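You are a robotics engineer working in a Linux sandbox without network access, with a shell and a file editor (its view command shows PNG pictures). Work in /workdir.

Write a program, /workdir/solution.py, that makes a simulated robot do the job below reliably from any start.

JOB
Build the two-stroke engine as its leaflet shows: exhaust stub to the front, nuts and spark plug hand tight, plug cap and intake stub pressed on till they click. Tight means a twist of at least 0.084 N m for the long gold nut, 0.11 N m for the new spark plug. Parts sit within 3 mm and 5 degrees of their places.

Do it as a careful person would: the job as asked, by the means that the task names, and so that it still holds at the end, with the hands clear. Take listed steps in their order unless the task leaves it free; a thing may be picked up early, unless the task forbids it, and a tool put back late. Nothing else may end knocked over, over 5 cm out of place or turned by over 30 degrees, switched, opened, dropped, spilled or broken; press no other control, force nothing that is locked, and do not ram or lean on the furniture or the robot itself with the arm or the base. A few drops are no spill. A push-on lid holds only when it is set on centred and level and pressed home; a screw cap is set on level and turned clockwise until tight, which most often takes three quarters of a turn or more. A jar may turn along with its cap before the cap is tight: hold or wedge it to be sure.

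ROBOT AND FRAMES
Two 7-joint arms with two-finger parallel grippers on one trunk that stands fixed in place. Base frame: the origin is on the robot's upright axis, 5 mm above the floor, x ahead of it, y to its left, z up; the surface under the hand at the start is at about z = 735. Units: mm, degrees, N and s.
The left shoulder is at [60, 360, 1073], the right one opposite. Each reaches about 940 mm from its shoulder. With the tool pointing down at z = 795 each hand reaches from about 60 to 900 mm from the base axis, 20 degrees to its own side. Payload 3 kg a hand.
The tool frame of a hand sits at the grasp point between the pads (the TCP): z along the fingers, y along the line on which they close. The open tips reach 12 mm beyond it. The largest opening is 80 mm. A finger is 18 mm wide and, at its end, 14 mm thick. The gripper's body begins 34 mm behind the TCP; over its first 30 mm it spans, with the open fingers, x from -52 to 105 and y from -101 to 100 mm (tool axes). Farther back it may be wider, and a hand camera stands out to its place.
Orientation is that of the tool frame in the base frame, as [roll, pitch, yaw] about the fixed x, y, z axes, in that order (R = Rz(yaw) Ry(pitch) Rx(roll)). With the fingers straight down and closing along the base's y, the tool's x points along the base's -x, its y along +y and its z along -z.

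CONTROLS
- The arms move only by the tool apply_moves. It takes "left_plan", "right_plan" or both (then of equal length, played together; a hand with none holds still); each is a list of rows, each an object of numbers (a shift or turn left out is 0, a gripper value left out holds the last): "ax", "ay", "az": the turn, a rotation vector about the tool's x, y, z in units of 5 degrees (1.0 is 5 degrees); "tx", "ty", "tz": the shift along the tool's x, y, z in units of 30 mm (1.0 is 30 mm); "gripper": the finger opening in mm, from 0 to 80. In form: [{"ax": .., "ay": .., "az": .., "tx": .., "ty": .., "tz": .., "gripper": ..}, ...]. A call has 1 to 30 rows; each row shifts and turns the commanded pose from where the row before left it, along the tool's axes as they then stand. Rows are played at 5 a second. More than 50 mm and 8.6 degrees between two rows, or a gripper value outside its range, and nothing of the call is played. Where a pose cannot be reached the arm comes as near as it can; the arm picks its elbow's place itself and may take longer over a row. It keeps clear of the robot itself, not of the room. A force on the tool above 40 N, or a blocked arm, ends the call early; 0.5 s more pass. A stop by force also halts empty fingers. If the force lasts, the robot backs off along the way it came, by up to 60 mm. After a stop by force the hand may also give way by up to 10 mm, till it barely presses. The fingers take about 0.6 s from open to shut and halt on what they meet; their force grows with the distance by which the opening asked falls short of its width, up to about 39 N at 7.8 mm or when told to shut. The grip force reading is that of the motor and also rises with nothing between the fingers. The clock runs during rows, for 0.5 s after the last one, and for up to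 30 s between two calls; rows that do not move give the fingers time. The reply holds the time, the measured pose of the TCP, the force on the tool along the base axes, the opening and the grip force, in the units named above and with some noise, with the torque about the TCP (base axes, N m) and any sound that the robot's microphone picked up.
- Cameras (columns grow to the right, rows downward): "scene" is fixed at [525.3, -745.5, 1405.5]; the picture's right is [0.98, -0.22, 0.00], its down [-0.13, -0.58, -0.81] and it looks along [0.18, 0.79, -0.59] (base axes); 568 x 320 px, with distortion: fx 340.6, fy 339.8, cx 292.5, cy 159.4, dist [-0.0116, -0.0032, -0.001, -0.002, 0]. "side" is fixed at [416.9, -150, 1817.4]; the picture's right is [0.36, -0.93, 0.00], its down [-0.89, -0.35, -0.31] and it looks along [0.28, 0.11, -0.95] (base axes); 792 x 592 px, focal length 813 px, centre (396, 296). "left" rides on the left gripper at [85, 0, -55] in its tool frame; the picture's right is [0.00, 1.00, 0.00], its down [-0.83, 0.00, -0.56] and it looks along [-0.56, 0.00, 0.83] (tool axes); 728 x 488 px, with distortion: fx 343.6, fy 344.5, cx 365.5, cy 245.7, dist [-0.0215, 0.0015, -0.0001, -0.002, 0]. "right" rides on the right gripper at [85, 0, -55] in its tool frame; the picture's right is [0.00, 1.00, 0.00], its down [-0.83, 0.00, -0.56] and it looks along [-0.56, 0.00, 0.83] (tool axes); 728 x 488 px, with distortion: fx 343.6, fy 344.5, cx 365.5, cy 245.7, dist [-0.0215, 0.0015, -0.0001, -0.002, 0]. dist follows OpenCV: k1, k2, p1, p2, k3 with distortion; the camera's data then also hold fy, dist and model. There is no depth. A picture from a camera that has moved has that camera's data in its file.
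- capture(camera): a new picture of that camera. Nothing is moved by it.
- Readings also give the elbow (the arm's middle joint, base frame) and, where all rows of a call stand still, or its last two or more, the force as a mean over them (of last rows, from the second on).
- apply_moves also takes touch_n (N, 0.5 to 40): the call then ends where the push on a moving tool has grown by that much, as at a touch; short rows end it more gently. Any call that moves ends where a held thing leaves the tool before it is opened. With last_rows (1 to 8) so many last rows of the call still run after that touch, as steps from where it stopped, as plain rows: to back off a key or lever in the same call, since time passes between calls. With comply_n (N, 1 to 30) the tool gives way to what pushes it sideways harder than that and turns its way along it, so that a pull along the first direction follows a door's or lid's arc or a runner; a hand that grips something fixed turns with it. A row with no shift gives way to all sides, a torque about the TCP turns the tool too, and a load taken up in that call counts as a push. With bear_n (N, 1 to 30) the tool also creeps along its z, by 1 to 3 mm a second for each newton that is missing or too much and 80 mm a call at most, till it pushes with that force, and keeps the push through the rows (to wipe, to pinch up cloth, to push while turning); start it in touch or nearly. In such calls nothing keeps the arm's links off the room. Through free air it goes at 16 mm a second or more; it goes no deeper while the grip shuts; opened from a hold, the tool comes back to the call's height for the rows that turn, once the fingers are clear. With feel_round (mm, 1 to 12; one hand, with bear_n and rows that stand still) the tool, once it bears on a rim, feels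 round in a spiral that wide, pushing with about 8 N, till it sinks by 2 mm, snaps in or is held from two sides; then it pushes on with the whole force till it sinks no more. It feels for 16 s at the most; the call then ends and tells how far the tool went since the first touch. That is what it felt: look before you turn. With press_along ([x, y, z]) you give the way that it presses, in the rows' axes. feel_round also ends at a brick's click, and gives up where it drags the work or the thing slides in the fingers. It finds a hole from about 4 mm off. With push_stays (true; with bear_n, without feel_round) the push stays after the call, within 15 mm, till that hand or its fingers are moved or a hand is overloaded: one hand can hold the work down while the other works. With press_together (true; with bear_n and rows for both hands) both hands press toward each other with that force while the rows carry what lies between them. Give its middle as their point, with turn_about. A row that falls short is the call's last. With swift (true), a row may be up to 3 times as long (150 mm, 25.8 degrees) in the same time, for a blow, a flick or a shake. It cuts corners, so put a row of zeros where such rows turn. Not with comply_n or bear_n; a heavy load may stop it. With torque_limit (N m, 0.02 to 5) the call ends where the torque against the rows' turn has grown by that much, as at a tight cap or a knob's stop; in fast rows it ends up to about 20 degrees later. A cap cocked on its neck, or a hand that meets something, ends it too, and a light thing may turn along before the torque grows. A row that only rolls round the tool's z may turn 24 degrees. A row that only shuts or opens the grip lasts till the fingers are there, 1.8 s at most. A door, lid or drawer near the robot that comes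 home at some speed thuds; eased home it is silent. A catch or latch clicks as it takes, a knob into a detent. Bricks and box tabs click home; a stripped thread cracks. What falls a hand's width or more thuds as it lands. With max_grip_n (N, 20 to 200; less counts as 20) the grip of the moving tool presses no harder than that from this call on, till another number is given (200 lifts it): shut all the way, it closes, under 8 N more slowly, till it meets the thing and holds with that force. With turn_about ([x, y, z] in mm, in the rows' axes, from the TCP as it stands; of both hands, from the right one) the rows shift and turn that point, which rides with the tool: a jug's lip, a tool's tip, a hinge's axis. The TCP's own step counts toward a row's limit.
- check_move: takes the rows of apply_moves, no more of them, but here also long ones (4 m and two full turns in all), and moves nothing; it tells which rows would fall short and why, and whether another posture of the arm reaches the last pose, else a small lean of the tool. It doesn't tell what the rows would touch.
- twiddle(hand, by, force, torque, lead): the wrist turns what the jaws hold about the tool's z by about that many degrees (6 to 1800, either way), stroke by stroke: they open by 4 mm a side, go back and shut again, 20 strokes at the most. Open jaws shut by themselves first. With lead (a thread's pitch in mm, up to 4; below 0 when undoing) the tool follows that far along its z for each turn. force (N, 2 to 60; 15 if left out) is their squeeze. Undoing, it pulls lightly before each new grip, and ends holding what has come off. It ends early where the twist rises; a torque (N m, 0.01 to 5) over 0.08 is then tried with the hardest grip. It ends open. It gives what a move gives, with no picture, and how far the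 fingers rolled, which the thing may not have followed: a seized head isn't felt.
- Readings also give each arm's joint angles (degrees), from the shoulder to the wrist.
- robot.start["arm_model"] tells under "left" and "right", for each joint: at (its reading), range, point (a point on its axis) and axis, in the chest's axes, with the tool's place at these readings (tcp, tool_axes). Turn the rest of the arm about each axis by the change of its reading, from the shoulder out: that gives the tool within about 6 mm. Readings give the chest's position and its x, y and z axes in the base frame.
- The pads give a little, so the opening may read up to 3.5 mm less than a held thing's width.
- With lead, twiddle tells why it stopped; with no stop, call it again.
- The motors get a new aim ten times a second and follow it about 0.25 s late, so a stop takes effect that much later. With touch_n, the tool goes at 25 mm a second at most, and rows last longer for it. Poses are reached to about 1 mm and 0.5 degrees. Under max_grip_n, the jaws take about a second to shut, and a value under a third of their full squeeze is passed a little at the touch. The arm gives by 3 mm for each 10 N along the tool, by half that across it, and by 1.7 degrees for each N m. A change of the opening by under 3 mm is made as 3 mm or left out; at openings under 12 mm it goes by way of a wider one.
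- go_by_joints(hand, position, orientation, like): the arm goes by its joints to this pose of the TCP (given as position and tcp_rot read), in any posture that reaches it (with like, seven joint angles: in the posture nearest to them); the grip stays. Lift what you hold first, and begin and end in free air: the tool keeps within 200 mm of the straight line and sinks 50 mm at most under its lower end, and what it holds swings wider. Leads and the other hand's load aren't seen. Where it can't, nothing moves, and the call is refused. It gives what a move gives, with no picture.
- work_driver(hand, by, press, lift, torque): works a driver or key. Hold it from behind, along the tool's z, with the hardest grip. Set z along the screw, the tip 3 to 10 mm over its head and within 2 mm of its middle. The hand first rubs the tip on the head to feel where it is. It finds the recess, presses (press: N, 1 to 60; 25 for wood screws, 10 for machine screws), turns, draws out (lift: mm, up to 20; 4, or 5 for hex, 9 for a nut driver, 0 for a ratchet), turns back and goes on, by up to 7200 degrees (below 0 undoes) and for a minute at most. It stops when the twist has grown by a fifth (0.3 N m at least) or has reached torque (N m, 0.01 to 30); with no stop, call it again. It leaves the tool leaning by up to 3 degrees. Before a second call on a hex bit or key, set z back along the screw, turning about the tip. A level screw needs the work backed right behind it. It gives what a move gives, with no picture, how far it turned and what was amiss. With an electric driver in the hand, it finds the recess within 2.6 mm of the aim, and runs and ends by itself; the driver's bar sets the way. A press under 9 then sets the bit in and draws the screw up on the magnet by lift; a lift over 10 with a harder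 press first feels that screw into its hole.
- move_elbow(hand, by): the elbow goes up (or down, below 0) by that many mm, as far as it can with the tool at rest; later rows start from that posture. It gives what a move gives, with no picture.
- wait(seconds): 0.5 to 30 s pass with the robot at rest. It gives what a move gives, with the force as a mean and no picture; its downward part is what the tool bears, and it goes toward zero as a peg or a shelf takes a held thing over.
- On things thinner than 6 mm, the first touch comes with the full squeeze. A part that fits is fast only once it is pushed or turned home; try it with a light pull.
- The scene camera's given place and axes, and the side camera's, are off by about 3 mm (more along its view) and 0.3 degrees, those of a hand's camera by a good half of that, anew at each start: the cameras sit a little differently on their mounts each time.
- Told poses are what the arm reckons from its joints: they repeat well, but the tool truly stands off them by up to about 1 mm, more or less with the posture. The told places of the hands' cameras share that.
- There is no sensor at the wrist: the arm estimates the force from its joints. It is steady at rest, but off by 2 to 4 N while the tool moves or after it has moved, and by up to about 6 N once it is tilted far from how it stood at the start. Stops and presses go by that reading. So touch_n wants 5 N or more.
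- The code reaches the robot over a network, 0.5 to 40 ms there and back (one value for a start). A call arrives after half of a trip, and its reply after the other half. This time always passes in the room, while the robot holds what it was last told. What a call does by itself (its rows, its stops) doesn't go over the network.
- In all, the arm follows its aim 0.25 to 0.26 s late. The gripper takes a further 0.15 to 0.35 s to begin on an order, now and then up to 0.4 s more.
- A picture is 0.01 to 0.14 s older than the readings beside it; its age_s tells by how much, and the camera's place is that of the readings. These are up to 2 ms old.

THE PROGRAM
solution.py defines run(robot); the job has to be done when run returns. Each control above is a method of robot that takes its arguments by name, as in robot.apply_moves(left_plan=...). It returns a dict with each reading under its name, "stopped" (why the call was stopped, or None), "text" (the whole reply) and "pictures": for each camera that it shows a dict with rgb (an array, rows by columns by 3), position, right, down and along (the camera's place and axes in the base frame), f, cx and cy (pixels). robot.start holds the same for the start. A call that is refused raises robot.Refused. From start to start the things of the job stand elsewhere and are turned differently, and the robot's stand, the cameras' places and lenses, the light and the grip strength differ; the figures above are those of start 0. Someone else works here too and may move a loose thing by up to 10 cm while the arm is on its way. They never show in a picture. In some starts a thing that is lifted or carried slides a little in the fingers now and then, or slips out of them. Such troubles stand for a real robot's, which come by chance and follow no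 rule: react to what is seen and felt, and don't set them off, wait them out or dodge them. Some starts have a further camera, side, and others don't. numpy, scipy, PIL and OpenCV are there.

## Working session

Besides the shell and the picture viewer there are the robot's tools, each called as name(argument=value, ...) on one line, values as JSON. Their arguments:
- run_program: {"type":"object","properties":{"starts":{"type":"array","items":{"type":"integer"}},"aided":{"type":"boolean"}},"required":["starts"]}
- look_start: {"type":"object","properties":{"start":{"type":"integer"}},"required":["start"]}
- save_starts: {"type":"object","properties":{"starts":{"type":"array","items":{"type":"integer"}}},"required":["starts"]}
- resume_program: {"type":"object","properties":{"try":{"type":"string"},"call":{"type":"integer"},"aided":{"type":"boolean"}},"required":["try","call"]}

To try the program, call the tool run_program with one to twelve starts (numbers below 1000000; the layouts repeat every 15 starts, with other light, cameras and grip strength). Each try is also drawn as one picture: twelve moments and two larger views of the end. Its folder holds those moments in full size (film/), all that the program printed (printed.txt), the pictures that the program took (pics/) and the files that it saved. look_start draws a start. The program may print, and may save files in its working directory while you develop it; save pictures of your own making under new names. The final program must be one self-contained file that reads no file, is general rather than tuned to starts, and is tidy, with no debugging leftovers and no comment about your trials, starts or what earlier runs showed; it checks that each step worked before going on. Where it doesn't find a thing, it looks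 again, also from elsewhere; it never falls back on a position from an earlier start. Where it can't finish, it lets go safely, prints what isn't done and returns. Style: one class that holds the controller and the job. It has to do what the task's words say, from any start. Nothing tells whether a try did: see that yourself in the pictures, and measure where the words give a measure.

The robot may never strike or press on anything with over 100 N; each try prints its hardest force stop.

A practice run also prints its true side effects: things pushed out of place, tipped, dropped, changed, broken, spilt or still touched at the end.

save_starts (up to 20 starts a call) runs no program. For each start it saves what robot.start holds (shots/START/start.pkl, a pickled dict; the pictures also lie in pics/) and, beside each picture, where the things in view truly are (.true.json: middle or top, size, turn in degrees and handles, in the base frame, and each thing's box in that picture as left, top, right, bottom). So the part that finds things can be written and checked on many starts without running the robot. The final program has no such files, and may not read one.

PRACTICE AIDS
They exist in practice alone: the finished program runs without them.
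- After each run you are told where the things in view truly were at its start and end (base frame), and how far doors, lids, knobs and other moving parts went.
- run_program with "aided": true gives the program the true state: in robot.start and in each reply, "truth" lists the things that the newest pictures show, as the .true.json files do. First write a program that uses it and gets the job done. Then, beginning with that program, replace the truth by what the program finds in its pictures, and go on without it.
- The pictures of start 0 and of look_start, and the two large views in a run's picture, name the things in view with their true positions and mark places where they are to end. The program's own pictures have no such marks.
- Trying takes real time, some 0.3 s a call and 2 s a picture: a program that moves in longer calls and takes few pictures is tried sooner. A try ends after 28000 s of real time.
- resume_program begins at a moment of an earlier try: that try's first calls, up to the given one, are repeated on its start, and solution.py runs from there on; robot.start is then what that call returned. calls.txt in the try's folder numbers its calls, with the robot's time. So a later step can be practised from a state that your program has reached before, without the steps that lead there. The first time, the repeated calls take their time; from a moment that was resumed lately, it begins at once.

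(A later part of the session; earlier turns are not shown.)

```bash
cd /workdir && ls && wc -l src/*.py dev/*.py && cat src/00_head.py src/10_geometry.py src/20_parts.py
```

```text
__pycache__
dev
pics
runs
shots
solution.py
src
start0
view
   14 src/00_head.py
  194 src/10_geometry.py
   80 src/20_parts.py
  214 src/30_vision.py
   51 src/40_kinds.py
  184 src/50_arms.py
   35 src/60_job.py
   24 dev/cam.py
   26 dev/devmix.py
   59 dev/lib.py
   21 dev/m1.py
   58 dev/m2.py
   29 dev/m3.py
   17 dev/mont.py
   29 dev/r.py
   11 dev/summ.py
   63 dev/x1.py
   81 dev/x2.py
   48 dev/xbase.py
    9 dev/z.py
 1247 total
"""Builds the two-stroke engine from its leaflet with two arms and their hand cameras."""

from functools import lru_cache
from types import SimpleNamespace as Record

import cv2
import numpy as np
from numpy.linalg import norm
from scipy.ndimage import maximum_filter1d
from scipy.spatial.transform import Rotation

EDGE_FLOOR = 2.5        # weakest edge that counts, in grey levels a pixel
PIXEL_NOISE = 0.5

# ---------------------------------------------------------------- geometry

UP = np.array([0.0, 0.0, 1.0])


def pose(x=0.0, y=0.0, z=0.0, yaw=0.0):
    """A 4x4 frame at a place, turned about the vertical by yaw degrees."""
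    c, s = np.cos(np.radians(yaw)), np.sin(np.radians(yaw))
    return np.array([[c, -s, 0, x], [s, c, 0, y], [0, 0, 1, z], [0, 0, 0, 1.0]])


def twist(shift=(0, 0, 0), turn=(0, 0, 0)):
    """A 4x4 frame from a shift and a rotation vector in degrees."""
    frame = np.eye(4)
    frame[:3, :3] = cv2.Rodrigues(np.radians(np.asarray(turn, float)))[0]
    frame[:3, 3] = shift
    return frame


def inverse(frame):
    back = np.eye(4)
    back[:3, :3] = frame[:3, :3].T
    back[:3, 3] = -frame[:3, :3].T @ frame[:3, 3]
    return back


def carry(frame, points):
    return np.asarray(points, float) @ frame[:3, :3].T + frame[:3, 3]


def shifted(frame, shift):
    return twist(shift) @ frame


def raised(frame, height):
    return shifted(frame, UP * height)


def rotvec(frame):
    return Rotation.from_matrix(frame[:3, :3]).as_rotvec(degrees=True)


def yaw_of(frame):
    return np.degrees(np.arctan2(frame[1, 0], frame[0, 0]))


def tilt_of(frame):
    return np.degrees(np.arccos(np.clip(frame[2, 2], -1, 1)))


def wrap(angle, period=360.0):
    return (angle + period / 2) % period - period / 2


def unit(vectors):
    return vectors / np.maximum(norm(vectors, axis=-1, keepdims=True), 1e-9)


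def between(start, end, share):
    """The frame that lies a share of the way from start to end."""
    frame = start @ twist(turn=rotvec(inverse(start) @ end) * share)
    frame[:3, 3] = start[:3, 3] + (end[:3, 3] - start[:3, 3]) * share
    return frame


# ------------------------------------------------------------------ shapes
# A shape is a set of upright convex prisms (a core polygon grown by a radius)
# and of the edges that a camera can see on them.


def rect(half_x, half_y, x=0.0, y=0.0):
    return [(x + half_x, y - half_y), (x + half_x, y + half_y),
            (x - half_x, y + half_y), (x - half_x, y - half_y)]


def hexagon(flats):
    angles = np.radians(30 + 60 * np.arange(6))
    return flats / np.sqrt(3) * np.c_[np.cos(angles), np.sin(angles)]


def prism(core, radius, low, high, edges="ts", solid=True):
    """edges names what shows: t(op outline), b(ottom outline), s(ides)."""
    return Record(core=np.array(core, float).reshape(-1, 2), radius=radius,
                  low=low, high=high, edges=edges, solid=solid)


def hole(core, radius, height):
    return prism(core, radius, height, height, "t", solid=False)


def spread(length, step, least=1):
    count = max(least, int(length / step + 0.613))
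    return (np.arange(count) + 0.5) / count


def corner_arcs(core):
    """For each corner of a core, the range of directions that it faces."""
    if len(core) == 1:
        return [(0.0, 2 * np.pi)]
    sides = np.roll(core, -1, 0) - core
    facing = np.arctan2(-sides[:, 0], sides[:, 1])
    return [(facing[i - 1], (facing[i] - facing[i - 1]) % (2 * np.pi)) for i in range(len(core))]


def outline(part, step):
    """Points round a prism, with their outward normals."""
    points, angles = [], []
    for i, (first, sweep) in enumerate(corner_arcs(part.core)):
        corner, following = part.core[i], part.core[(i + 1) % len(part.core)]
        if part.radius > 0:
            shares = spread(part.radius * sweep, step, int(sweep * 2.6))
            points.append(np.tile(corner, (len(shares), 1)))
            angles.append(first + sweep * shares)
        if len(part.core) > 1:
            shares = spread(norm(following - corner), step)
            points.append(corner + shares[:, None] * (following - corner))
            angles.append(np.full(len(shares), first + sweep))
    angles = np.concatenate(angles)
    normals = np.c_[np.cos(angles), np.sin(angles)]
    return np.vstack(points) + part.radius * normals, normals


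def faces(part):
    """The planes (normal, offset) that bound a prism, its round sides cut into facets."""
    angles = np.concatenate([first + sweep * np.linspace(0, 1, 2 + int(sweep * 2 * (part.radius > 0)))[1:]
                             for first, sweep in corner_arcs(part.core)])
    normals = np.c_[np.cos(angles), np.sin(angles)]
    offsets = (normals @ part.core.T).max(1) + 0.97 * part.radius
    return np.vstack([np.c_[normals, np.zeros(len(normals)), offsets],
                      [0, 0, 1, part.high], [0, 0, -1, -part.low]])


def shape(parts, step):
    """Gathers the level edges of prisms, their bounding planes and points on their skin."""
    solids = [faces(part) for part in parts if part.solid]
    points, tangents, skin = [np.zeros((0, 3))], [np.zeros((0, 3))], []
    for part in parts:
        rim, normals = outline(part, step)
        for height in [part.high] * ("t" in part.edges) + [part.low] * ("b" in part.edges):
            edge, shown = np.c_[rim, np.full(len(rim), height)], np.ones(len(rim), bool)
            for planes in solids * part.solid:
                outside = edge @ planes[:, :3].T - planes[:, 3]
                shown &= (outside[:, :-2].max(1) > -0.05) | (outside[:, -2:].max(1) > 0.01)
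            points.append(edge[shown])
            tangents.append(np.c_[-normals[:, 1], normals[:, 0], np.zeros(len(rim))][shown])
        if part.solid:
            rim = outline(part, 7)[0] if part.radius else np.vstack([part.core, outline(part, 7)[0]])
            levels = np.linspace(part.low, part.high, 2 + int((part.high - part.low) / 12))
            skin += [np.c_[rim, np.full(len(rim), level)] for level in levels]
    skin = np.vstack(skin)
    middle = (skin.min(0) + skin.max(0)) / 2
    return Record(parts=parts, step=step, points=np.vstack(points), tangents=np.vstack(tangents), solids=solids,
                  skin=skin, middle=middle, radius=norm(skin - middle, axis=1).max(), height=skin[:, 2].max())


def edges_from(model, eye):
    """A shape's edge points and tangents, with the upright outlines seen from an eye."""
    points, tangents = [model.points], [model.tangents]
    for part in model.parts:
        if "s" not in part.edges:
            continue
        heights = part.low + (part.high - part.low) * spread(part.high - part.low, model.step)
        for corner, (first, sweep) in zip(part.core, corner_arcs(part.core)):
            feet = [corner]
            if part.radius > 0:
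                to_eye = eye[:2] - corner
                aside = np.arccos(min(1.0, part.radius / max(norm(to_eye), 1e-6)))
                angles = np.arctan2(to_eye[1], to_eye[0]) + np.array([aside, -aside])
                feet = [corner + part.radius * np.array([np.cos(a), np.sin(a)])
                        for a in angles if aside > 0 and (a - first) % (2 * np.pi) <= sweep]
            for foot in feet:
                points.append(np.c_[np.tile(foot, (len(heights), 1)), heights])
                tangents.append(np.tile(UP, (len(heights), 1)))
    return np.vstack(points), np.vstack(tangents)


def hidden_by(solids, points, eye, grow=-0.12):
    """Which points have one of the solids between them and the eye."""
    hidden = np.zeros(len(points), bool)
    for planes in solids:
        room = planes[:, 3] + grow - points @ planes[:, :3].T
        rate = (eye - points) @ planes[:, :3].T
        rate[np.abs(rate) < 1e-9] = 1e-9
        enter = np.where(rate < 0, room / rate, 0).max(1)
        leave = np.where(rate > 0, room / rate, 1).min(1)
        hidden |= np.maximum(enter, 0) < np.minimum(leave, 1)
    return hidden


def clearance(solids, points):
    """Roughly how far the nearest of the points stays outside the solids."""
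    return min((points @ planes[:, :3].T - planes[:, 3]).max(1).min() for planes in solids)


# ------------------------------------------------------------------- parts
# Sizes in mm. Each part's origin is the middle of its foot. The crankcase's origin is on the bench
# under the piston, with x toward the intake and y to the back; fitted parts share those axes.

DECK, INTAKE, STUD_TOP = 92.0, 70.0, 197.0
STUDS = [(-28.0, 28.0), (28.0, -28.0), (28.0, 28.0), (-28.0, -28.0)]
PLAIN_STUDS, DOWEL_STUDS = STUDS[:2], STUDS[2:]
POCKET = (82.0, 0.0)
AXIS = (0.0, 0.0)

CRANKCASE = shape(
    [prism(rect(109.7, 61, 25.05), 0, 0, 7.8, "t"),
     prism(rect(31.35, 31.45), 9.6, DECK - 6, DECK, "t"),
     prism(rect(41, 39), 0, 8, DECK - 6, ""),
     prism(rect(18, 47), 0, 31, 68, ""),
     prism(rect(8, 60), 0, 42, 58, ""),
     prism(rect(36.05, 26.1, 74.05), 0, 26, INTAKE, "t"),
     prism(rect(5, 30, 86), 0, 8, 26, ""),
     prism(AXIS, 19.7, DECK + 12, DECK + 47, "s"),
     hole(AXIS, 19.55, DECK),
     hole(rect(13.8, 11.8, *POCKET), 0, INTAKE)]
    + [hole(stud, 6.1, DECK) for stud in DOWEL_STUDS]
    + [prism(stud, 3.15, DECK, STUD_TOP - 18, "s") for stud in STUDS]
    + [prism(stud, 3.45, STUD_TOP - 18, STUD_TOP - 1.5, "s") for stud in STUDS]
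    + [prism((x, y), 5.5, 7.8, 12, "") for x in (-74, 124) for y in (-51, 51)], 3)

BOARD = shape([prism(rect(104.8, 119.8), 0, 0, 14, "t"),
               prism(rect(26, 22, -68, 85.2), 0, 14, 29.7, "t"), hole(rect(14.3, 12, -68, 85.2), 0, 29.7)], 4)
RACK = shape([prism(rect(50, 100), 0, 0, 6, "t")]
             + [prism(rect(2.5, 100, x), 0, 6, 16, "t") for x in (-25, 25)], 4)


def gasket_shape(dowel_hole):
    return shape([prism(AXIS, 32, 0, 2, "t"), hole(AXIS, 20.85, 2)]
                 + [prism(stud, 10.5, 0, 2, "t") for stud in STUDS]
                 + [hole(stud, 4.3, 2) for stud in PLAIN_STUDS]
                 + [hole(stud, dowel_hole, 2) for stud in DOWEL_STUDS], 2)


BASE_GASKET, HEAD_GASKET = gasket_shape(6.1), gasket_shape(4.3)
DOWEL = shape([prism(AXIS, 5.35, 0.2, 14.8, "tbs"), hole(AXIS, 3.95, 14.9), hole(AXIS, 3.95, 0.1)], 1)
BARREL = shape([prism(rect(28, 28), 16.8, 0, 61.2, "t"), prism(AXIS, 27.8, 61.2, 62, "t"), hole(AXIS, 20.4, 62),
                prism(rect(15, 8, 0, -52), 0, 12, 42, "")]
               + [prism(stud, 9.3, 61.2, 62, "t") for stud in STUDS]
               + [prism(0.75 * np.array(stud), 7, 61.2, 62, "") for stud in STUDS]
               + [hole(stud, 4.27, 62) for stud in PLAIN_STUDS]
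               + [hole(stud, 6.07, 62) for stud in DOWEL_STUDS], 2)
HEAD = shape([prism(rect(31.4, 30.4), 12.5, 0, 9.5, "t"), prism(AXIS, 13.5, 9, 25.7, "t"), hole(AXIS, 7.45, 25.5)]
             + [prism(stud, 8.8, 9, 26.1, "t") for stud in STUDS] + [hole(stud, 4.27, 26.1) for stud in STUDS]
             + [prism(rect(1.45, 37.9, x), 0, 9, 25.6, "t") for x in (-15.5, 15.5)]
             + [prism(rect(1.45, 28, x), 0, 9, 25.6, "t") for x in (-42.45, 42.45)]
             + [prism(rect(1.2, 14, 0, y), 0, 9, 24.6, "t") for y in (-27, 27)], 2)
WASHER = shape([prism(AXIS, 8.4, 0.55, 2.45, "tb"), hole(AXIS, 4.2, 2.45), hole(AXIS, 4.2, 0.55)], 1)
NUT = shape([prism(hexagon(13), 0, 0, 18, "tbs"), hole(AXIS, 3.83, 18), hole(AXIS, 3.83, 0)], 1)
PLUG = shape([prism(AXIS, 6.8, 0, 8, "s"), prism(AXIS, 11.9, 8, 10, "b"), prism(AXIS, 10, 10, 14.7, ""),
              prism(hexagon(20.8), 0, 14.7, 26.5, "ts"), prism(AXIS, 5.6, 26.5, 55, "s"),
              prism(AXIS, 2.95, 55, 65, "s")], 1)
CAP = shape([prism(AXIS, 10.3, 0, 42.5, "bs"), prism(AXIS, 8.6, 42.5, 45.5, "t")], 1.5)
REED = shape([prism(rect(14.8, 11.8), 6.2, 24.7, 33, "tb"), hole(AXIS, 9, 33),
              prism(rect(13, 9), 0, 12, 24.7, ""), prism(rect(13, 5), 0, 0, 12, "")], 1.5)
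STUB = shape([prism(AXIS, 8.4, 0, 6, ""), prism(AXIS, 16.85, 6, 9, "tb"),
              prism(AXIS, 13.1, 9, 37, "ts"), hole(AXIS, 9.2, 37)], 1.5)

DOWN = np.diag([-1.0, 1.0, -1.0, 1.0])
PAD = 5.0               # from the TCP to the spot on the pads that takes a part
HAND_BODY = [prism(rect(21, 103), 0, -100, -34), prism(rect(17, 16, -35), 0, -80, -42),
             prism(rect(17, 14, 90), 0, -82, -45), prism(rect(27, 7, 47), 0, -100, -60),
             prism(AXIS, 46, -290, -100), prism(rect(26, 102), 0, -150, -100)]
FOREARM = shape([prism([(0, 0), (-330, 0)], 53, -50, 105), prism([(0, 0), (-150, 0)], 42, 105, 130)], 20)


@lru_cache(maxsize=None)
def hand_shape(gap, whole=True):
    """The gripper in its tool frame at an opening, or its fingers alone."""
    fingers = [prism(rect(wide, (far - near) / 2, 0, side * (gap + near + far) / 2), 0, low, high)
               for wide, near, far, low, high in ((8.8, 0, 13.5, -5.2, 12.2), (10, 8, 20, -16, -5.2),
                                                  (10.5, 11, 27, -34, -16)) for side in (1, -1)]
    return shape(fingers + HAND_BODY * whole, 20)
```

```bash
cd /workdir && cat src/30_vision.py src/40_kinds.py
```

```text
# ------------------------------------------------------------------ vision


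def make_view(picture, mount):
    """A picture with its camera. The told place is corrected by the camera's mount and by the arm's own error."""
    told = np.eye(4)
    u, _, vt = np.linalg.svd(np.array([picture["right"], picture["down"], picture["along"]], float).T)
    told[:3, :3], told[:3, 3] = u @ vt, picture["position"]
    return Record(rgb=np.asarray(picture["rgb"], np.uint8), told=told, mount=mount,
                  sway=guess(None, np.eye(4), [0.35, 0.35, 0.35, 0.04, 0.04, 0.04]),
                  focal=np.array([picture["f"], picture.get("fy", picture["f"])], float),
                  centre=np.array([picture["cx"], picture["cy"]], float) - 0.5,
                  dist=np.array(picture.get("dist", np.zeros(5)), float), blockers=[])


def camera_of(view):
    return view.told @ view.mount.frame @ view.sway.frame


def to_pixels(view, seen):
    """Pixels of points that are given in the camera's frame."""
    depth = np.maximum(seen[..., 2], 1.0)
    x, y = np.clip(seen[..., 0] / depth, -1.8, 1.8), np.clip(seen[..., 1] / depth, -1.8, 1.8)
    k1, k2, p1, p2, k3 = view.dist
    r2 = x * x + y * y
    radial = 1 + r2 * (k1 + r2 * (k2 + r2 * k3))
    bent = np.stack([x * radial + 2 * p1 * x * y + p2 * (r2 + 2 * x * x),
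                     y * radial + p1 * (r2 + 2 * y * y) + 2 * p2 * x * y], -1)
    return bent * view.focal + view.centre


def project(view, points):
    return to_pixels(view, carry(inverse(camera_of(view)), points))


def in_picture(view, pixels, border=3):
    rows, columns = view.rgb.shape[:2]
    return ((pixels > border) & (pixels < np.array([columns, rows]) - 1 - border)).all(-1)


def sample(image, pixels):
    pixels = pixels.astype(np.float32)
    return cv2.remap(image, pixels[..., 0], pixels[..., 1], cv2.INTER_LINEAR, borderMode=cv2.BORDER_REPLICATE)


def blocked(view, points, but=(), only=None):
    """Which points lie behind the fingers or behind a thing that stood there when the picture was taken."""
    hidden = np.zeros(len(points), bool)
    eye = camera_of(view)[:3, 3]
    rays = unit(points - eye)
    for name, model, frame in view.blockers:
        if name in but or (only and name not in only):
            continue
        towards = carry(frame, model.middle) - eye
        near = towards @ towards - (rays @ towards) ** 2 < (model.radius + 1) ** 2
        if near.any():
            back = inverse(frame)
            hidden[near] |= hidden_by(model.solids, carry(back, points[near]), carry(back, eye),
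                                      0.6 if name == "fingers" else -0.4)
    return hidden


def frame_in(view, thing):
    """Where a thing was in the room for a view; a held thing's frame is kept relative to the tool."""
    return view.tool @ thing.frame if thing.held else thing.frame


def visible_edges(view, thing):
    """The thing's edge points that show in a view, with their pixels and the picture's edge normals."""
    frame = frame_in(view, thing)
    to_camera = inverse(camera_of(view)) @ frame
    eye = inverse(to_camera)[:3, 3]
    points, tangents = edges_from(thing.model, eye)
    pixels = to_pixels(view, carry(to_camera, points))
    keep = in_picture(view, pixels) & (np.abs((unit(points - eye) * tangents).sum(1)) < 0.97)
    keep[keep] = ~hidden_by(thing.model.solids, points[keep], eye)
    keep[keep] = ~blocked(view, carry(frame, points[keep]), but=thing.names)
    points, pixels = points[keep], pixels[keep]
    along = unit(to_pixels(view, carry(to_camera, points + 0.05 * tangents[keep])) - pixels)
    return points, pixels, np.c_[-along[:, 1], along[:, 0]]


def find_edges(view, thing, reach):
    """For each visible edge point, the three strongest picture edges within reach pixels across it."""
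    points, pixels, normals = visible_edges(view, thing)
    if len(points) < 6:
        return None
    steps = np.arange(-reach - 1.5, reach + 1.6, 0.5)
    across = pixels[:, None] + steps[:, None] * normals[:, None]
    along = np.c_[normals[:, 1], -normals[:, 0]][:, None]
    image = cv2.GaussianBlur(view.rgb.astype(np.float32), (0, 0), 0.6)
    profile = np.sqrt(sum(sample(image, across + k * along) for k in (-1.0, 0.0, 1.0)) / 3 + 30)
    slope = 24 * np.sqrt(((profile[:, 2:] - profile[:, :-2]) ** 2).mean(2))
    before, middle, after = slope[:, :-2], slope[:, 1:-1], slope[:, 2:]
    peaks = np.where((middle > before) & (middle >= after) & (middle > EDGE_FLOOR), middle, 0)
    peaks[peaks < 0.35 * maximum_filter1d(peaks, 11, axis=1)] = 0
    exact = steps[2:-2] + 0.25 * (after - before) / np.maximum(2 * middle - before - after, 1e-6)
    best = np.argsort(-peaks, 1)[:, :3]
    strength = np.take_along_axis(peaks, best, 1)
    offsets = np.where(strength > 0, np.take_along_axis(exact, best, 1), 1e3)
    return Record(view=view, thing=thing, points=points, pixels=pixels, normals=normals,
                  offsets=offsets, trust=strength / (strength + 2 * EDGE_FLOOR))


def edge_terms(match, scale):
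    """Misses in pixels, their weights, and their derivatives by the thing's pose and by the camera's mount."""
    to_camera = inverse(camera_of(match.view)) @ frame_in(match.view, match.thing)
    seen = carry(to_camera, match.points)
    moved = ((to_pixels(match.view, seen) - match.pixels) * match.normals).sum(1)
    misses = match.offsets - moved[:, None]
    weights = match.trust / (1 + (misses / scale) ** 2) ** 2
    rows, choice = np.arange(len(seen)), weights.argmax(1)
    pull = match.normals * match.view.focal / seen[:, 2:]
    pull = np.c_[pull, -(pull * seen[:, :2]).sum(1) / seen[:, 2]]
    local = pull @ to_camera[:3, :3]
    return (misses[rows, choice], weights[rows, choice],
            np.c_[local, np.radians(np.cross(match.points, local))],
            -np.c_[pull, np.radians(np.cross(seen, pull))])


def fit(things, views, reaches=(6, 3, 2), mounts=()):
    """Slide the things (and the given camera mounts) till their edges lie on the pictures' edges.

    Each is drawn toward its `expected` frame within its `slack` (mm and degrees, along its `axes`).
    Sets each thing's `score`: the share of its visible edges that was found.
    """
    unknowns = list(things) + list(mounts)
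    column = {id(item): 6 * i for i, item in enumerate(unknowns)}
    matches = []
    for reach in reaches:
        matches = [m for view in views for thing in things if (m := find_edges(view, thing, reach))]
        for scale in np.geomspace(reach * 0.8, max(0.8, reach * 0.3), 5):
            normal, right = np.zeros((6 * len(unknowns),) * 2), np.zeros(6 * len(unknowns))
            for match in matches:
                misses, weights, by_thing, by_mount = edge_terms(match, scale)
                slots = column[id(match.thing)] + np.arange(6)
                for mount in (match.view.mount, match.view.sway):
                    if id(mount) in column:
                        slots = np.r_[slots, column[id(mount)] + np.arange(6)]
                        by_thing = np.c_[by_thing, by_mount]
                weighted = by_thing.T * weights / PIXEL_NOISE ** 2
                normal[np.ix_(slots, slots)] += weighted @ by_thing
                right[slots] += weighted @ misses
            for item in unknowns:
                slots = column[id(item)] + np.arange(6)
                off = inverse(item.axes) @ inverse(item.expected) @ item.frame @ item.axes
                turn, lever = item.axes[:3, :3].T, np.cross(item.axes[:3, 3], np.eye(3))
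                change = np.block([[turn, turn @ lever], [0 * turn, turn]]) / item.slack[:, None]
                normal[np.ix_(slots, slots)] += change.T @ change
                right[slots] -= change.T @ (np.r_[off[:3, 3], rotvec(off)] / item.slack)
            steps = np.linalg.solve(normal, right).reshape(-1, 6)
            for item, step in zip(unknowns, steps):
                item.frame = item.frame @ twist(step[:3], step[3:])
    for thing in things:
        found = [np.abs(edge_terms(m, 0.8)[0]) < 0.8 for m in matches if m.thing is thing]
        thing.seen = sum(map(len, found))
        thing.score = np.concatenate(found).mean() if found else 0.0


def guess(model, frame, slack, names=(), held=False, axes=None):
    """A thing, or a camera mount, that is thought to be at a frame, give or take the slack."""
    return Record(model=model, frame=frame, expected=frame, slack=np.array(slack, float), names=names, held=held,
                  axes=np.eye(4) if axes is None else axes, score=0.0, seen=0)


def edge_field(views, grid, height):
    """The views' edges on a level grid, as mean vectors of their doubled direction."""
    total, count = np.zeros(grid.shape, np.float32), np.full(grid.shape[:2] + (1,), 0.5, np.float32)
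    rough = np.dstack([cv2.resize(grid, None, fx=0.125, fy=0.125), np.full(np.array(grid.shape[:2]) // 8, height)])
    for view in views:
        pixels = project(view, rough)
        shown = in_picture(view, pixels)
        shown[shown] = ~blocked(view, rough[shown], only=("fingers",))
        pixels = cv2.resize(pixels.astype(np.float32), None, fx=8, fy=8)
        shown = cv2.resize(shown.astype(np.float32), None, fx=8, fy=8)[..., None]
        flat = cv2.GaussianBlur(np.sqrt(sample(view.rgb, pixels) + np.float32(30)), (0, 0), 0.7)
        gx, gy = cv2.Scharr(flat, -1, 1, 0, scale=0.43), cv2.Scharr(flat, -1, 0, 1, scale=0.43)
        xx, yy, xy = (cv2.transform(product, np.ones((1, 3))) for product in (gx * gx, gy * gy, gx * gy))
        floor = 2 * EDGE_FLOOR ** 2 + 0.3 * cv2.blur(xx + yy, (5, 5))
        total += np.dstack([xx - yy, 2 * xy]) * (shown / (xx + yy + floor)[..., None])
        count += shown
    return total / count


def sightings(model, frames, views, centre, half, cell, most):
    """The likeliest poses of a shape within half mm of a centre: one of the frames, shifted level."""
    xs, ys = (middle + cell * np.arange(-8 * int(reach / cell / 8 + 2), 8 * int(reach / cell / 8 + 2))
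              for middle, reach in zip(centre, np.add(half, model.radius)))
    grid = np.dstack(np.meshgrid(xs, ys))
    fields, size = {}, int((model.radius + norm(model.middle)) / cell) + 2
    best, which = np.zeros(grid.shape[:2]), np.zeros(grid.shape[:2], int)
    for index, frame in enumerate(frames):
        eye = carry(inverse(frame), frame[:3, 3] + 3000 * UP)
        points, tangents = edges_from(model, eye)
        tangents = tangents @ frame[:3, :3].T
        keep = (np.abs(tangents[:, 2]) < 0.8) & ~hidden_by(model.solids, points, eye)
        points, (tx, ty) = carry(frame, points[keep]), unit(tangents[keep, :2]).T
        levels, score = np.round(points[:, 2] / 3), 0
        for level in np.unique(levels):
            if level not in fields:
                fields[level] = cv2.split(edge_field(views, grid, points[levels == level, 2].mean()))
            columns, rows = np.round(points[levels == level, :2] / cell).astype(int).T + size
            for field, weights in zip(fields[level], (ty * ty - tx * tx, -2 * tx * ty)):
                kernel = np.zeros((2 * size + 1,) * 2, np.float32)
                np.add.at(kernel, (rows, columns), weights[levels == level] / len(points))
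                score = score + cv2.filter2D(field, -1, kernel, borderType=cv2.BORDER_CONSTANT)
        which[score > best] = index
        best = np.maximum(best, score)
    peaks = (best == cv2.dilate(best, np.ones((7, 7)))) & (best > 0.1) & (np.abs(grid - centre) <= half).all(2)
    order = np.argsort(-best[peaks])[:most]
    return [(score, shifted(frames[index], (*place, 0)))
            for score, index, place in zip(best[peaks][order], which[peaks][order], grid[peaks][order])]


# ------------------------------------------------------------------- steps


def grips(spots, pitches, drop=0.0, cost=0.0, rolls=(0,)):
    """Tool poses in a part's frame, from spots (x, y, z, yaw) for the pads and leans about the closing line.

    drop is the height above its seat at which a part that is held so has to be let go. A hand that
    is rolled as it takes a light part tips the part into line with its pads.
    """
    def tool(x, y, z, yaw, pitch, roll, rolled):
        return (pose(x, y, z + min(3.5, abs(pitch) / 9) + abs(roll) / 5, yaw) @ DOWN @ twist(turn=(rolled, 0, 0))
                @ twist(turn=(0, pitch, 0)) @ twist((0, 0, -PAD)))

    return [Record(taking=tool(*spot, pitch, roll, roll), frame=tool(*spot, pitch, roll, 0),
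                   drop=drop, cost=cost + (pitch / 18) ** 2 + (roll / 8) ** 2)
            for spot in spots for pitch in pitches for roll in rolls]


def kind(label, model, holds, width, opening, period, mouth, squeeze=200, seat_period=None, finish="lay"):
    """A kind of part. It looks the same every period degrees, and meets its guide mouth mm above its seat."""
    return Record(label=label, model=model, grips=holds, width=width, opening=opening, period=period, mouth=mouth,
                  squeeze=squeeze, seat_period=seat_period or period, finish=finish)


ROUND = 15
LEANS = (0, 12, -12, 24, -24, 35, -35)
BARREL_TOP = DECK + 63.5
HEAD_TOP = BARREL_TOP + 28
SEATS = {"dowel": DECK - 4.5, "green": DECK, "barrel": DECK + 2, "copper": BARREL_TOP, "head": BARREL_TOP + 2,
         "washer": HEAD_TOP, "nut": HEAD_TOP + 3, "plug": HEAD_TOP - 8, "cap": HEAD_TOP + 25,
         "reed": INTAKE - 25, "stub": INTAKE + 2}
RING = [(0, 0, 4.5, 0), (0, 0, 4.5, 90)]
KINDS = {
    "dowel": kind("dowel", DOWEL, grips([(0, 0, 10.5, 0)], LEANS, 66) + grips([(0, 0, 11, 0)], LEANS[:3], 66, 0, (12, -12)), 10.5, 20, ROUND, STUD_TOP),
    "green": kind("green base gasket", BASE_GASKET, grips(RING, [0], 8) + grips(RING, LEANS, 70, 3), 64, 75, 180,
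                  STUD_TOP, 20),
    "barrel": kind("barrel", BARREL, grips([(32.7 * x, 32.7 * y, 57, 90 * x * x + flip) for flip in (0, 180)
                                            for x, y in ((1, 0), (-1, 0), (0, 1), (0, -1))], LEANS[:3]),
                   26.5, 38, 360, STUD_TOP),
    "copper": kind("copper head gasket", HEAD_GASKET, grips(RING, [0], 4) + grips(RING, LEANS[1:], 8), 64, 75, 180,
                   STUD_TOP, 20),
    "head": kind("head", HEAD, grips([(0, 0, 19.5, 90)], LEANS[:5]), 34, 44, 180, STUD_TOP),
    "washer": kind("washer", WASHER, grips([(0, 0, 5, 0)], LEANS, 4), 17, 28, ROUND, STUD_TOP),
    "nut": kind("nut", NUT, grips([(0, 0, 12, 30)], LEANS, 2), 13, 26, 60, STUD_TOP, 200, ROUND, "screw"),
    "plug": kind("spark plug", PLUG, grips([(0, 0, 42, 0)], LEANS, 2), 11, 26, ROUND, HEAD_TOP, 200, ROUND, "screw"),
    "cap": kind("plug cap", CAP, grips([(0, 0, 28, 0)], LEANS), 20.5, 34, ROUND, HEAD_TOP + 58, finish="press"),
    "reed": kind("reed valve", REED, grips([(0, 0, 33.5, 0), (0, 0, 33.5, 90)], LEANS), 36, 54, 180, INTAKE),
    "stub": kind("intake stub", STUB, grips([(0, 0, 27, 0)], LEANS), 26, 40, ROUND, INTAKE + 8, finish="press"),
}
```

```bash
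cd /workdir && cat src/50_arms.py src/60_job.py; cat dev/mk.sh dev/devmix.py
```

```text
# -------------------------------------------------------------- controller

HANDS = ("left", "right")
SIDE = {"left": 1.0, "right": -1.0}
WRIST_REACH = 713.0     # farthest that a wrist is sent from its shoulder


class EngineBuilder:
    """Finds the kit, and fits its parts one by one in the leaflet's order."""

    def __init__(self, robot):
        self.robot = robot
        self.reading = robot.start
        self.heard = ""
        self.aim = {hand: self.tool(hand) for hand in HANDS}
        self.things = {}
        self.fitted = []
        self.bench = 740.0
        self.mounts, self.camera_in_tool, self.shoulder = {}, {}, {}

    # ---- arms

    def call(self, control, **arguments):
        reply = getattr(self.robot, control)(**arguments)
        if "left_position" in reply:
            self.reading = reply
        return reply

    def tool(self, hand):
        frame = twist(self.reading[hand + "_position"])
        frame[:3, :3] = Rotation.from_euler("xyz", self.reading[hand + "_tcp_rot"], degrees=True).as_matrix()
        return frame

    def gap(self, hand):
        return self.reading[hand + "_finger_gap"]

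    def force(self, hand):
        return np.array(self.reading[hand + "_force"])

    def move(self, hand, *targets, speed=220.0, gap=None, rest=0, **options):
        """Take the tool through the targets at a speed in mm/s. Tells whether it ran to the end."""
        rows, here = [], self.aim[hand]
        for target in targets:
            way, start = inverse(here) @ target, here
            count = int(np.ceil(max(norm(way[:3, 3]) * 5 / speed, norm(rotvec(way)) / 8.3, 1e-6)))
            for i in range(1, count + 1):
                there = between(start, target, i / count)
                step, here = inverse(here) @ there, there
                rows.append(dict(zip(("tx", "ty", "tz", "ax", "ay", "az"),
                                     map(float, np.r_[step[:3, 3] / 30, rotvec(step) / 5]))))
        rows += [{} for _ in range(rest)]
        if gap is not None:
            rows[0]["gripper"] = float(gap)
        self.aim[hand] = here
        for first in range(0, len(rows), 30):
            reply = self.call("apply_moves", **{hand + "_plan": rows[first:first + 30]}, **options)
            if reply["stopped"] or "out of reach" in reply["text"] or "bear_n" in options:
                self.aim[hand] = self.tool(hand)
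                return False
        return True

    def settle(self, hand, target, **options):
        """Move to a target in free air, and make up for a drift of the commanded pose."""
        for _ in range(3):
            if not self.move(hand, target, rest=1, **options):
                return False
            miss = inverse(target) @ self.tool(hand)
            if norm(miss[:3, 3]) < 1.0 and norm(rotvec(miss)) < 0.4:
                break
            self.aim[hand] = self.tool(hand)
        return True

    def set_gap(self, hand, gap, **options):
        self.move(hand, rest=1, gap=gap, **options)
        self.move(hand, rest=1)

    def posture(self, hand, frame):
        """For a tool pose, with the elbow up: the forearm's frame, and the last joint's turn from mid range."""
        axis = frame[:3, 2]
        flange = frame[:3, 3] - 207 * axis - self.shoulder[hand]
        wrist = flange - 88 * unit(flange * [1, 1, 0])
        for _ in range(3):
            span, level = max(norm(wrist), 100.0), unit(wrist * [1, 1, 0])
            bend = np.arccos(min(1.0, (span ** 2 + 392.8 ** 2 - 326.6 ** 2) / (785.6 * span)))
            slope = np.arcsin(wrist[2] / span) - bend - np.radians(12.1)
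            along = level * np.cos(slope) + UP * np.sin(slope)
            hinge, aside = np.cross(along, axis), np.cross(UP, level)
            hinge = unit(hinge * np.sign(hinge @ aside) + 0.1 * aside)
            outward = unit(np.cross(axis, hinge))
            wrist = flange - 88 * outward
        forearm = twist(wrist + self.shoulder[hand])
        inward = -SIDE[hand] * hinge
        forearm[:3, :3] = np.c_[along, np.cross(inward, along), inward]
        turn = np.degrees(np.arctan2(np.cross(outward, frame[:3, 0]) @ axis, -outward @ frame[:3, 0]))
        return forearm, wrap(turn + 45 * SIDE[hand])

    def strain(self, hand, frame):
        """How awkward a tool pose is for an arm; infinite where it is out of reach."""
        forearm, turn = self.posture(hand, frame)
        span = norm(forearm[:3, 3] - self.shoulder[hand])
        if not 250 < span < WRIST_REACH or abs(turn) > 150:
            return np.inf
        sideways = frame[:3, 2] @ unit(np.cross(UP, forearm[:3, 0]))
        return (max(0.0, span - 640) / 45) ** 2 + ((turn - 35 * SIDE[hand]) / 110) ** 2 + 2 * sideways ** 2

    def within_reach(self, hand, frame):
        """The pose, drawn toward the shoulder as far as the arm needs."""
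        for _ in range(4):
            wrist = self.posture(hand, frame)[0][:3, 3] - self.shoulder[hand]
            frame = shifted(frame, -unit(wrist * [1, 1, 0]) * max(0.0, norm(wrist) - WRIST_REACH))
        return frame

    def arm_room(self, hand, frame, gap, but=()):
        """How far the hand at a pose, and the forearm behind it, stay from all known things."""
        return min(self.room(hand_shape(round(gap)), frame, but),
                   self.room(FOREARM, self.posture(hand, frame)[0]) - 4)

    def route(self, hand, start, target, height):
        """Poses that lead up to a height and across, turning the way that the wrist allows."""
        headings = [np.degrees(np.arctan2(-end[0, 1], end[1, 1])) for end in (start, target)]
        wanted = self.posture(hand, target)[1] - self.posture(hand, start)[1]
        turn = wanted + wrap(headings[1] - headings[0] - wanted)
        first, last = (raised(end, max(0.0, height - end[2, 3])) for end in (start, target))
        poses = []
        for share in np.linspace(0, 1, 2 + int(max(abs(turn) / 16, norm(last[:3, 3] - first[:3, 3]) / 44))):
            frame = pose(yaw=turn * share) @ between(first, pose(yaw=-turn) @ last, share)
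            frame[:3, 3] = first[:3, 3] + (last[:3, 3] - first[:3, 3]) * share
            poses.append(self.within_reach(hand, frame))
        return poses

    def travel(self, hand, target, gap=None, load=None):
        """Go to a pose by the lowest route that keeps the arm and its load well clear."""
        start = self.aim[hand] = self.tool(hand)
        widest = max(gap or 0.0, self.gap(hand))

        def room_at(frame):
            return min(self.arm_room(hand, frame, widest), self.room(load.model, frame @ load.frame) if load else 30)

        height = max(start[2, 3], target[2, 3])
        while height < self.bench + 380 and any(room_at(f) < 16 for f in self.route(hand, start, target, height)):
            height += 30
        route = self.route(hand, start, target, height)
        if gap is not None and height > start[2, 3] and not self.move(hand, route[0]):
            return False
        return self.move(hand, *route, target, gap=gap, rest=1)

    def park(self, hand):
        spot = pose(380, 560 * SIDE[hand], self.bench + 360, 15 * SIDE[hand]) @ DOWN
        if norm(self.tool(hand)[:3, 3] - spot[:3, 3]) > 30:
            self.travel(hand, spot)

    def make_way_for(self, hand):
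        self.park("left" if hand == "right" else "right")

    def room(self, model, frame, but=()):
        """How far a shape at a pose stays from all known things."""
        skin = carry(frame, model.skin)
        least = min(30.0, skin[:, 2].min() - self.bench)
        for name, thing in self.things.items():
            near = norm(skin - carry(thing.frame, thing.model.middle), axis=1) < thing.model.radius + 30
            if name not in but and not thing.held and near.any():
                least = min(least, clearance(thing.model.solids, carry(inverse(thing.frame), skin[near])),
                            clearance(model.solids, carry(inverse(frame) @ thing.frame, thing.model.skin)))
        return least

    # ---- cameras

    def read_start(self):
        start = self.robot.start
        for camera in start["pictures"]:
            self.mounts[camera] = guess(None, np.eye(4), [2, 2, 3, 0.25, 0.25, 0.25])
        for hand in HANDS:
            told = make_view(start["pictures"][hand], self.mounts[hand]).told
            self.camera_in_tool[hand] = inverse(self.tool(hand)) @ told
            self.shoulder[hand] = (np.array(start["arm_model"][hand]["point"][1]) @ np.array(start["chest axes"])
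                                   + start["chest position"])

    def look(self, hand):
        view = make_view(self.call("capture", camera=hand)["pictures"][hand], self.mounts[hand])
        view.tool = view.told @ inverse(self.camera_in_tool[hand])
        view.blockers = [("fingers", hand_shape(round(self.gap(hand) * 2) / 2, False), view.tool)]
        view.blockers += [(name, thing.model, frame_in(view, thing)) for name, thing in self.things.items()]
        return view


    # ---- planning

    def best_turn(self, hand, frame, period, grip, gap, but):
        """The cost and the pose of the easiest of a part's like turns for a grip."""
        best = (np.inf, None)
        turned = [frame @ pose(yaw=turn) for turn in range(0, 360, period)]
        for strain, option in sorted(((self.strain(hand, f @ grip), f) for f in turned), key=lambda o: o[0]):
            if strain >= best[0]:
                break
            tool = option @ grip
            room = self.arm_room(hand, tool, gap, but)
            if room > 0.3 and self.strain(hand, raised(tool, 40)) < np.inf:
                room = min(self.arm_room(hand, raised(tool, height), gap, but) for height in (12, 45))
                cost = strain + (max(0.0, 12 - room) / 7) ** 2
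                if room > 0.3 and cost < best[0]:
                    best = (cost, option)
        return best

    def plan(self, name, seat, hands=HANDS):
        """The hand, grip and turns that bring a part to a seat most easily, or None."""
        thing, best = self.things[name], None
        part = thing.kind
        for grip in sorted(part.grips, key=lambda g: g.cost):
            for hand in hands:
                if best and grip.cost >= best.cost:
                    break
                taking, source = self.best_turn(hand, thing.frame, part.period, grip.taking, part.opening, (name,))
                if source is None or (best and grip.cost + taking >= best.cost):
                    continue
                setting, goal = self.best_turn(hand, raised(seat, grip.drop), part.seat_period, grip.frame,
                                               part.width + 8, (name,))
                if goal is not None and not (best and grip.cost + taking + setting >= best.cost):
                    best = Record(hand=hand, grip=grip, source=source, goal=goal, cost=grip.cost + taking + setting)
        return best
#!/bin/bash
# mk.sh [dev files]: builds solution.py
cd /workdir; cat src/*.py "$@" > solution.py; python3 -m py_compile solution.py && wc -l solution.py

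import pickle, time, json, os, traceback
np.set_printoptions(precision=2, suppress=True, linewidth=200)
_LOG = open('log.txt', 'w', buffering=1)
def log(*a): print(*a, file=_LOG)
def fs(f): return f'{f[:3,3]} r{rotvec(f)}'
def show(t): return f'{t.frame[:3,3]} yaw {yaw_of(t.frame):.2f} tilt {tilt_of(t.frame):.2f} score {t.score:.2f} n {t.seen}'
class Dev(EngineBuilder):
    ncall = 0; truth = (); verbose = True
    def call(self, control, **a):
        r = super().call(control, **a); self.ncall += 1
        if r.get('truth'): self.truth = r['truth']
        if control == 'capture': self.pic = r['text'].strip(); return r
        h = a.get('hand') or ('left' if 'left_plan' in a else 'right')
        ex = [t[:330] for t in r['text'].split('\n') if not t.startswith(('left_', 'right_', 'clock', 'chest', 'right joints', 'left joints', 'stops so far'))]
        opt = {k: v for k, v in a.items() if not k.endswith('_plan') and k != 'hand'}
        if ex or (self.verbose and opt and list(opt)!=['touch_n']):
            log(f'  #{self.ncall} {control} {h} {opt} p{r.get(h+"_position")} F{r.get(h+"_force")} gap {r.get(h+"_finger_gap")}/{r.get(h+"_finger_force")}', ' | '.join(ex).replace("the force on the tool changed by as much as was asked; the commanded pose now lies on the row's line, as far along as the tool got", 'TOUCH'))
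        return r
    def tr(self, word):
        return [(t['centre'], t['yaw'], t['tilt']) for t in self.truth if word in t['name']]
    def save(self, tag):
        log(f'CHECKPOINT {tag} call {self.ncall} clock {self.reading["clock"]}')
        pickle.dump({k: v for k, v in self.__dict__.items() if k not in ('robot', 'reading')}, open(f'ck{self.ncall}.pkl', 'wb'))
    def load(self, path):
        self.__dict__.update(pickle.load(open(path, 'rb')))
```

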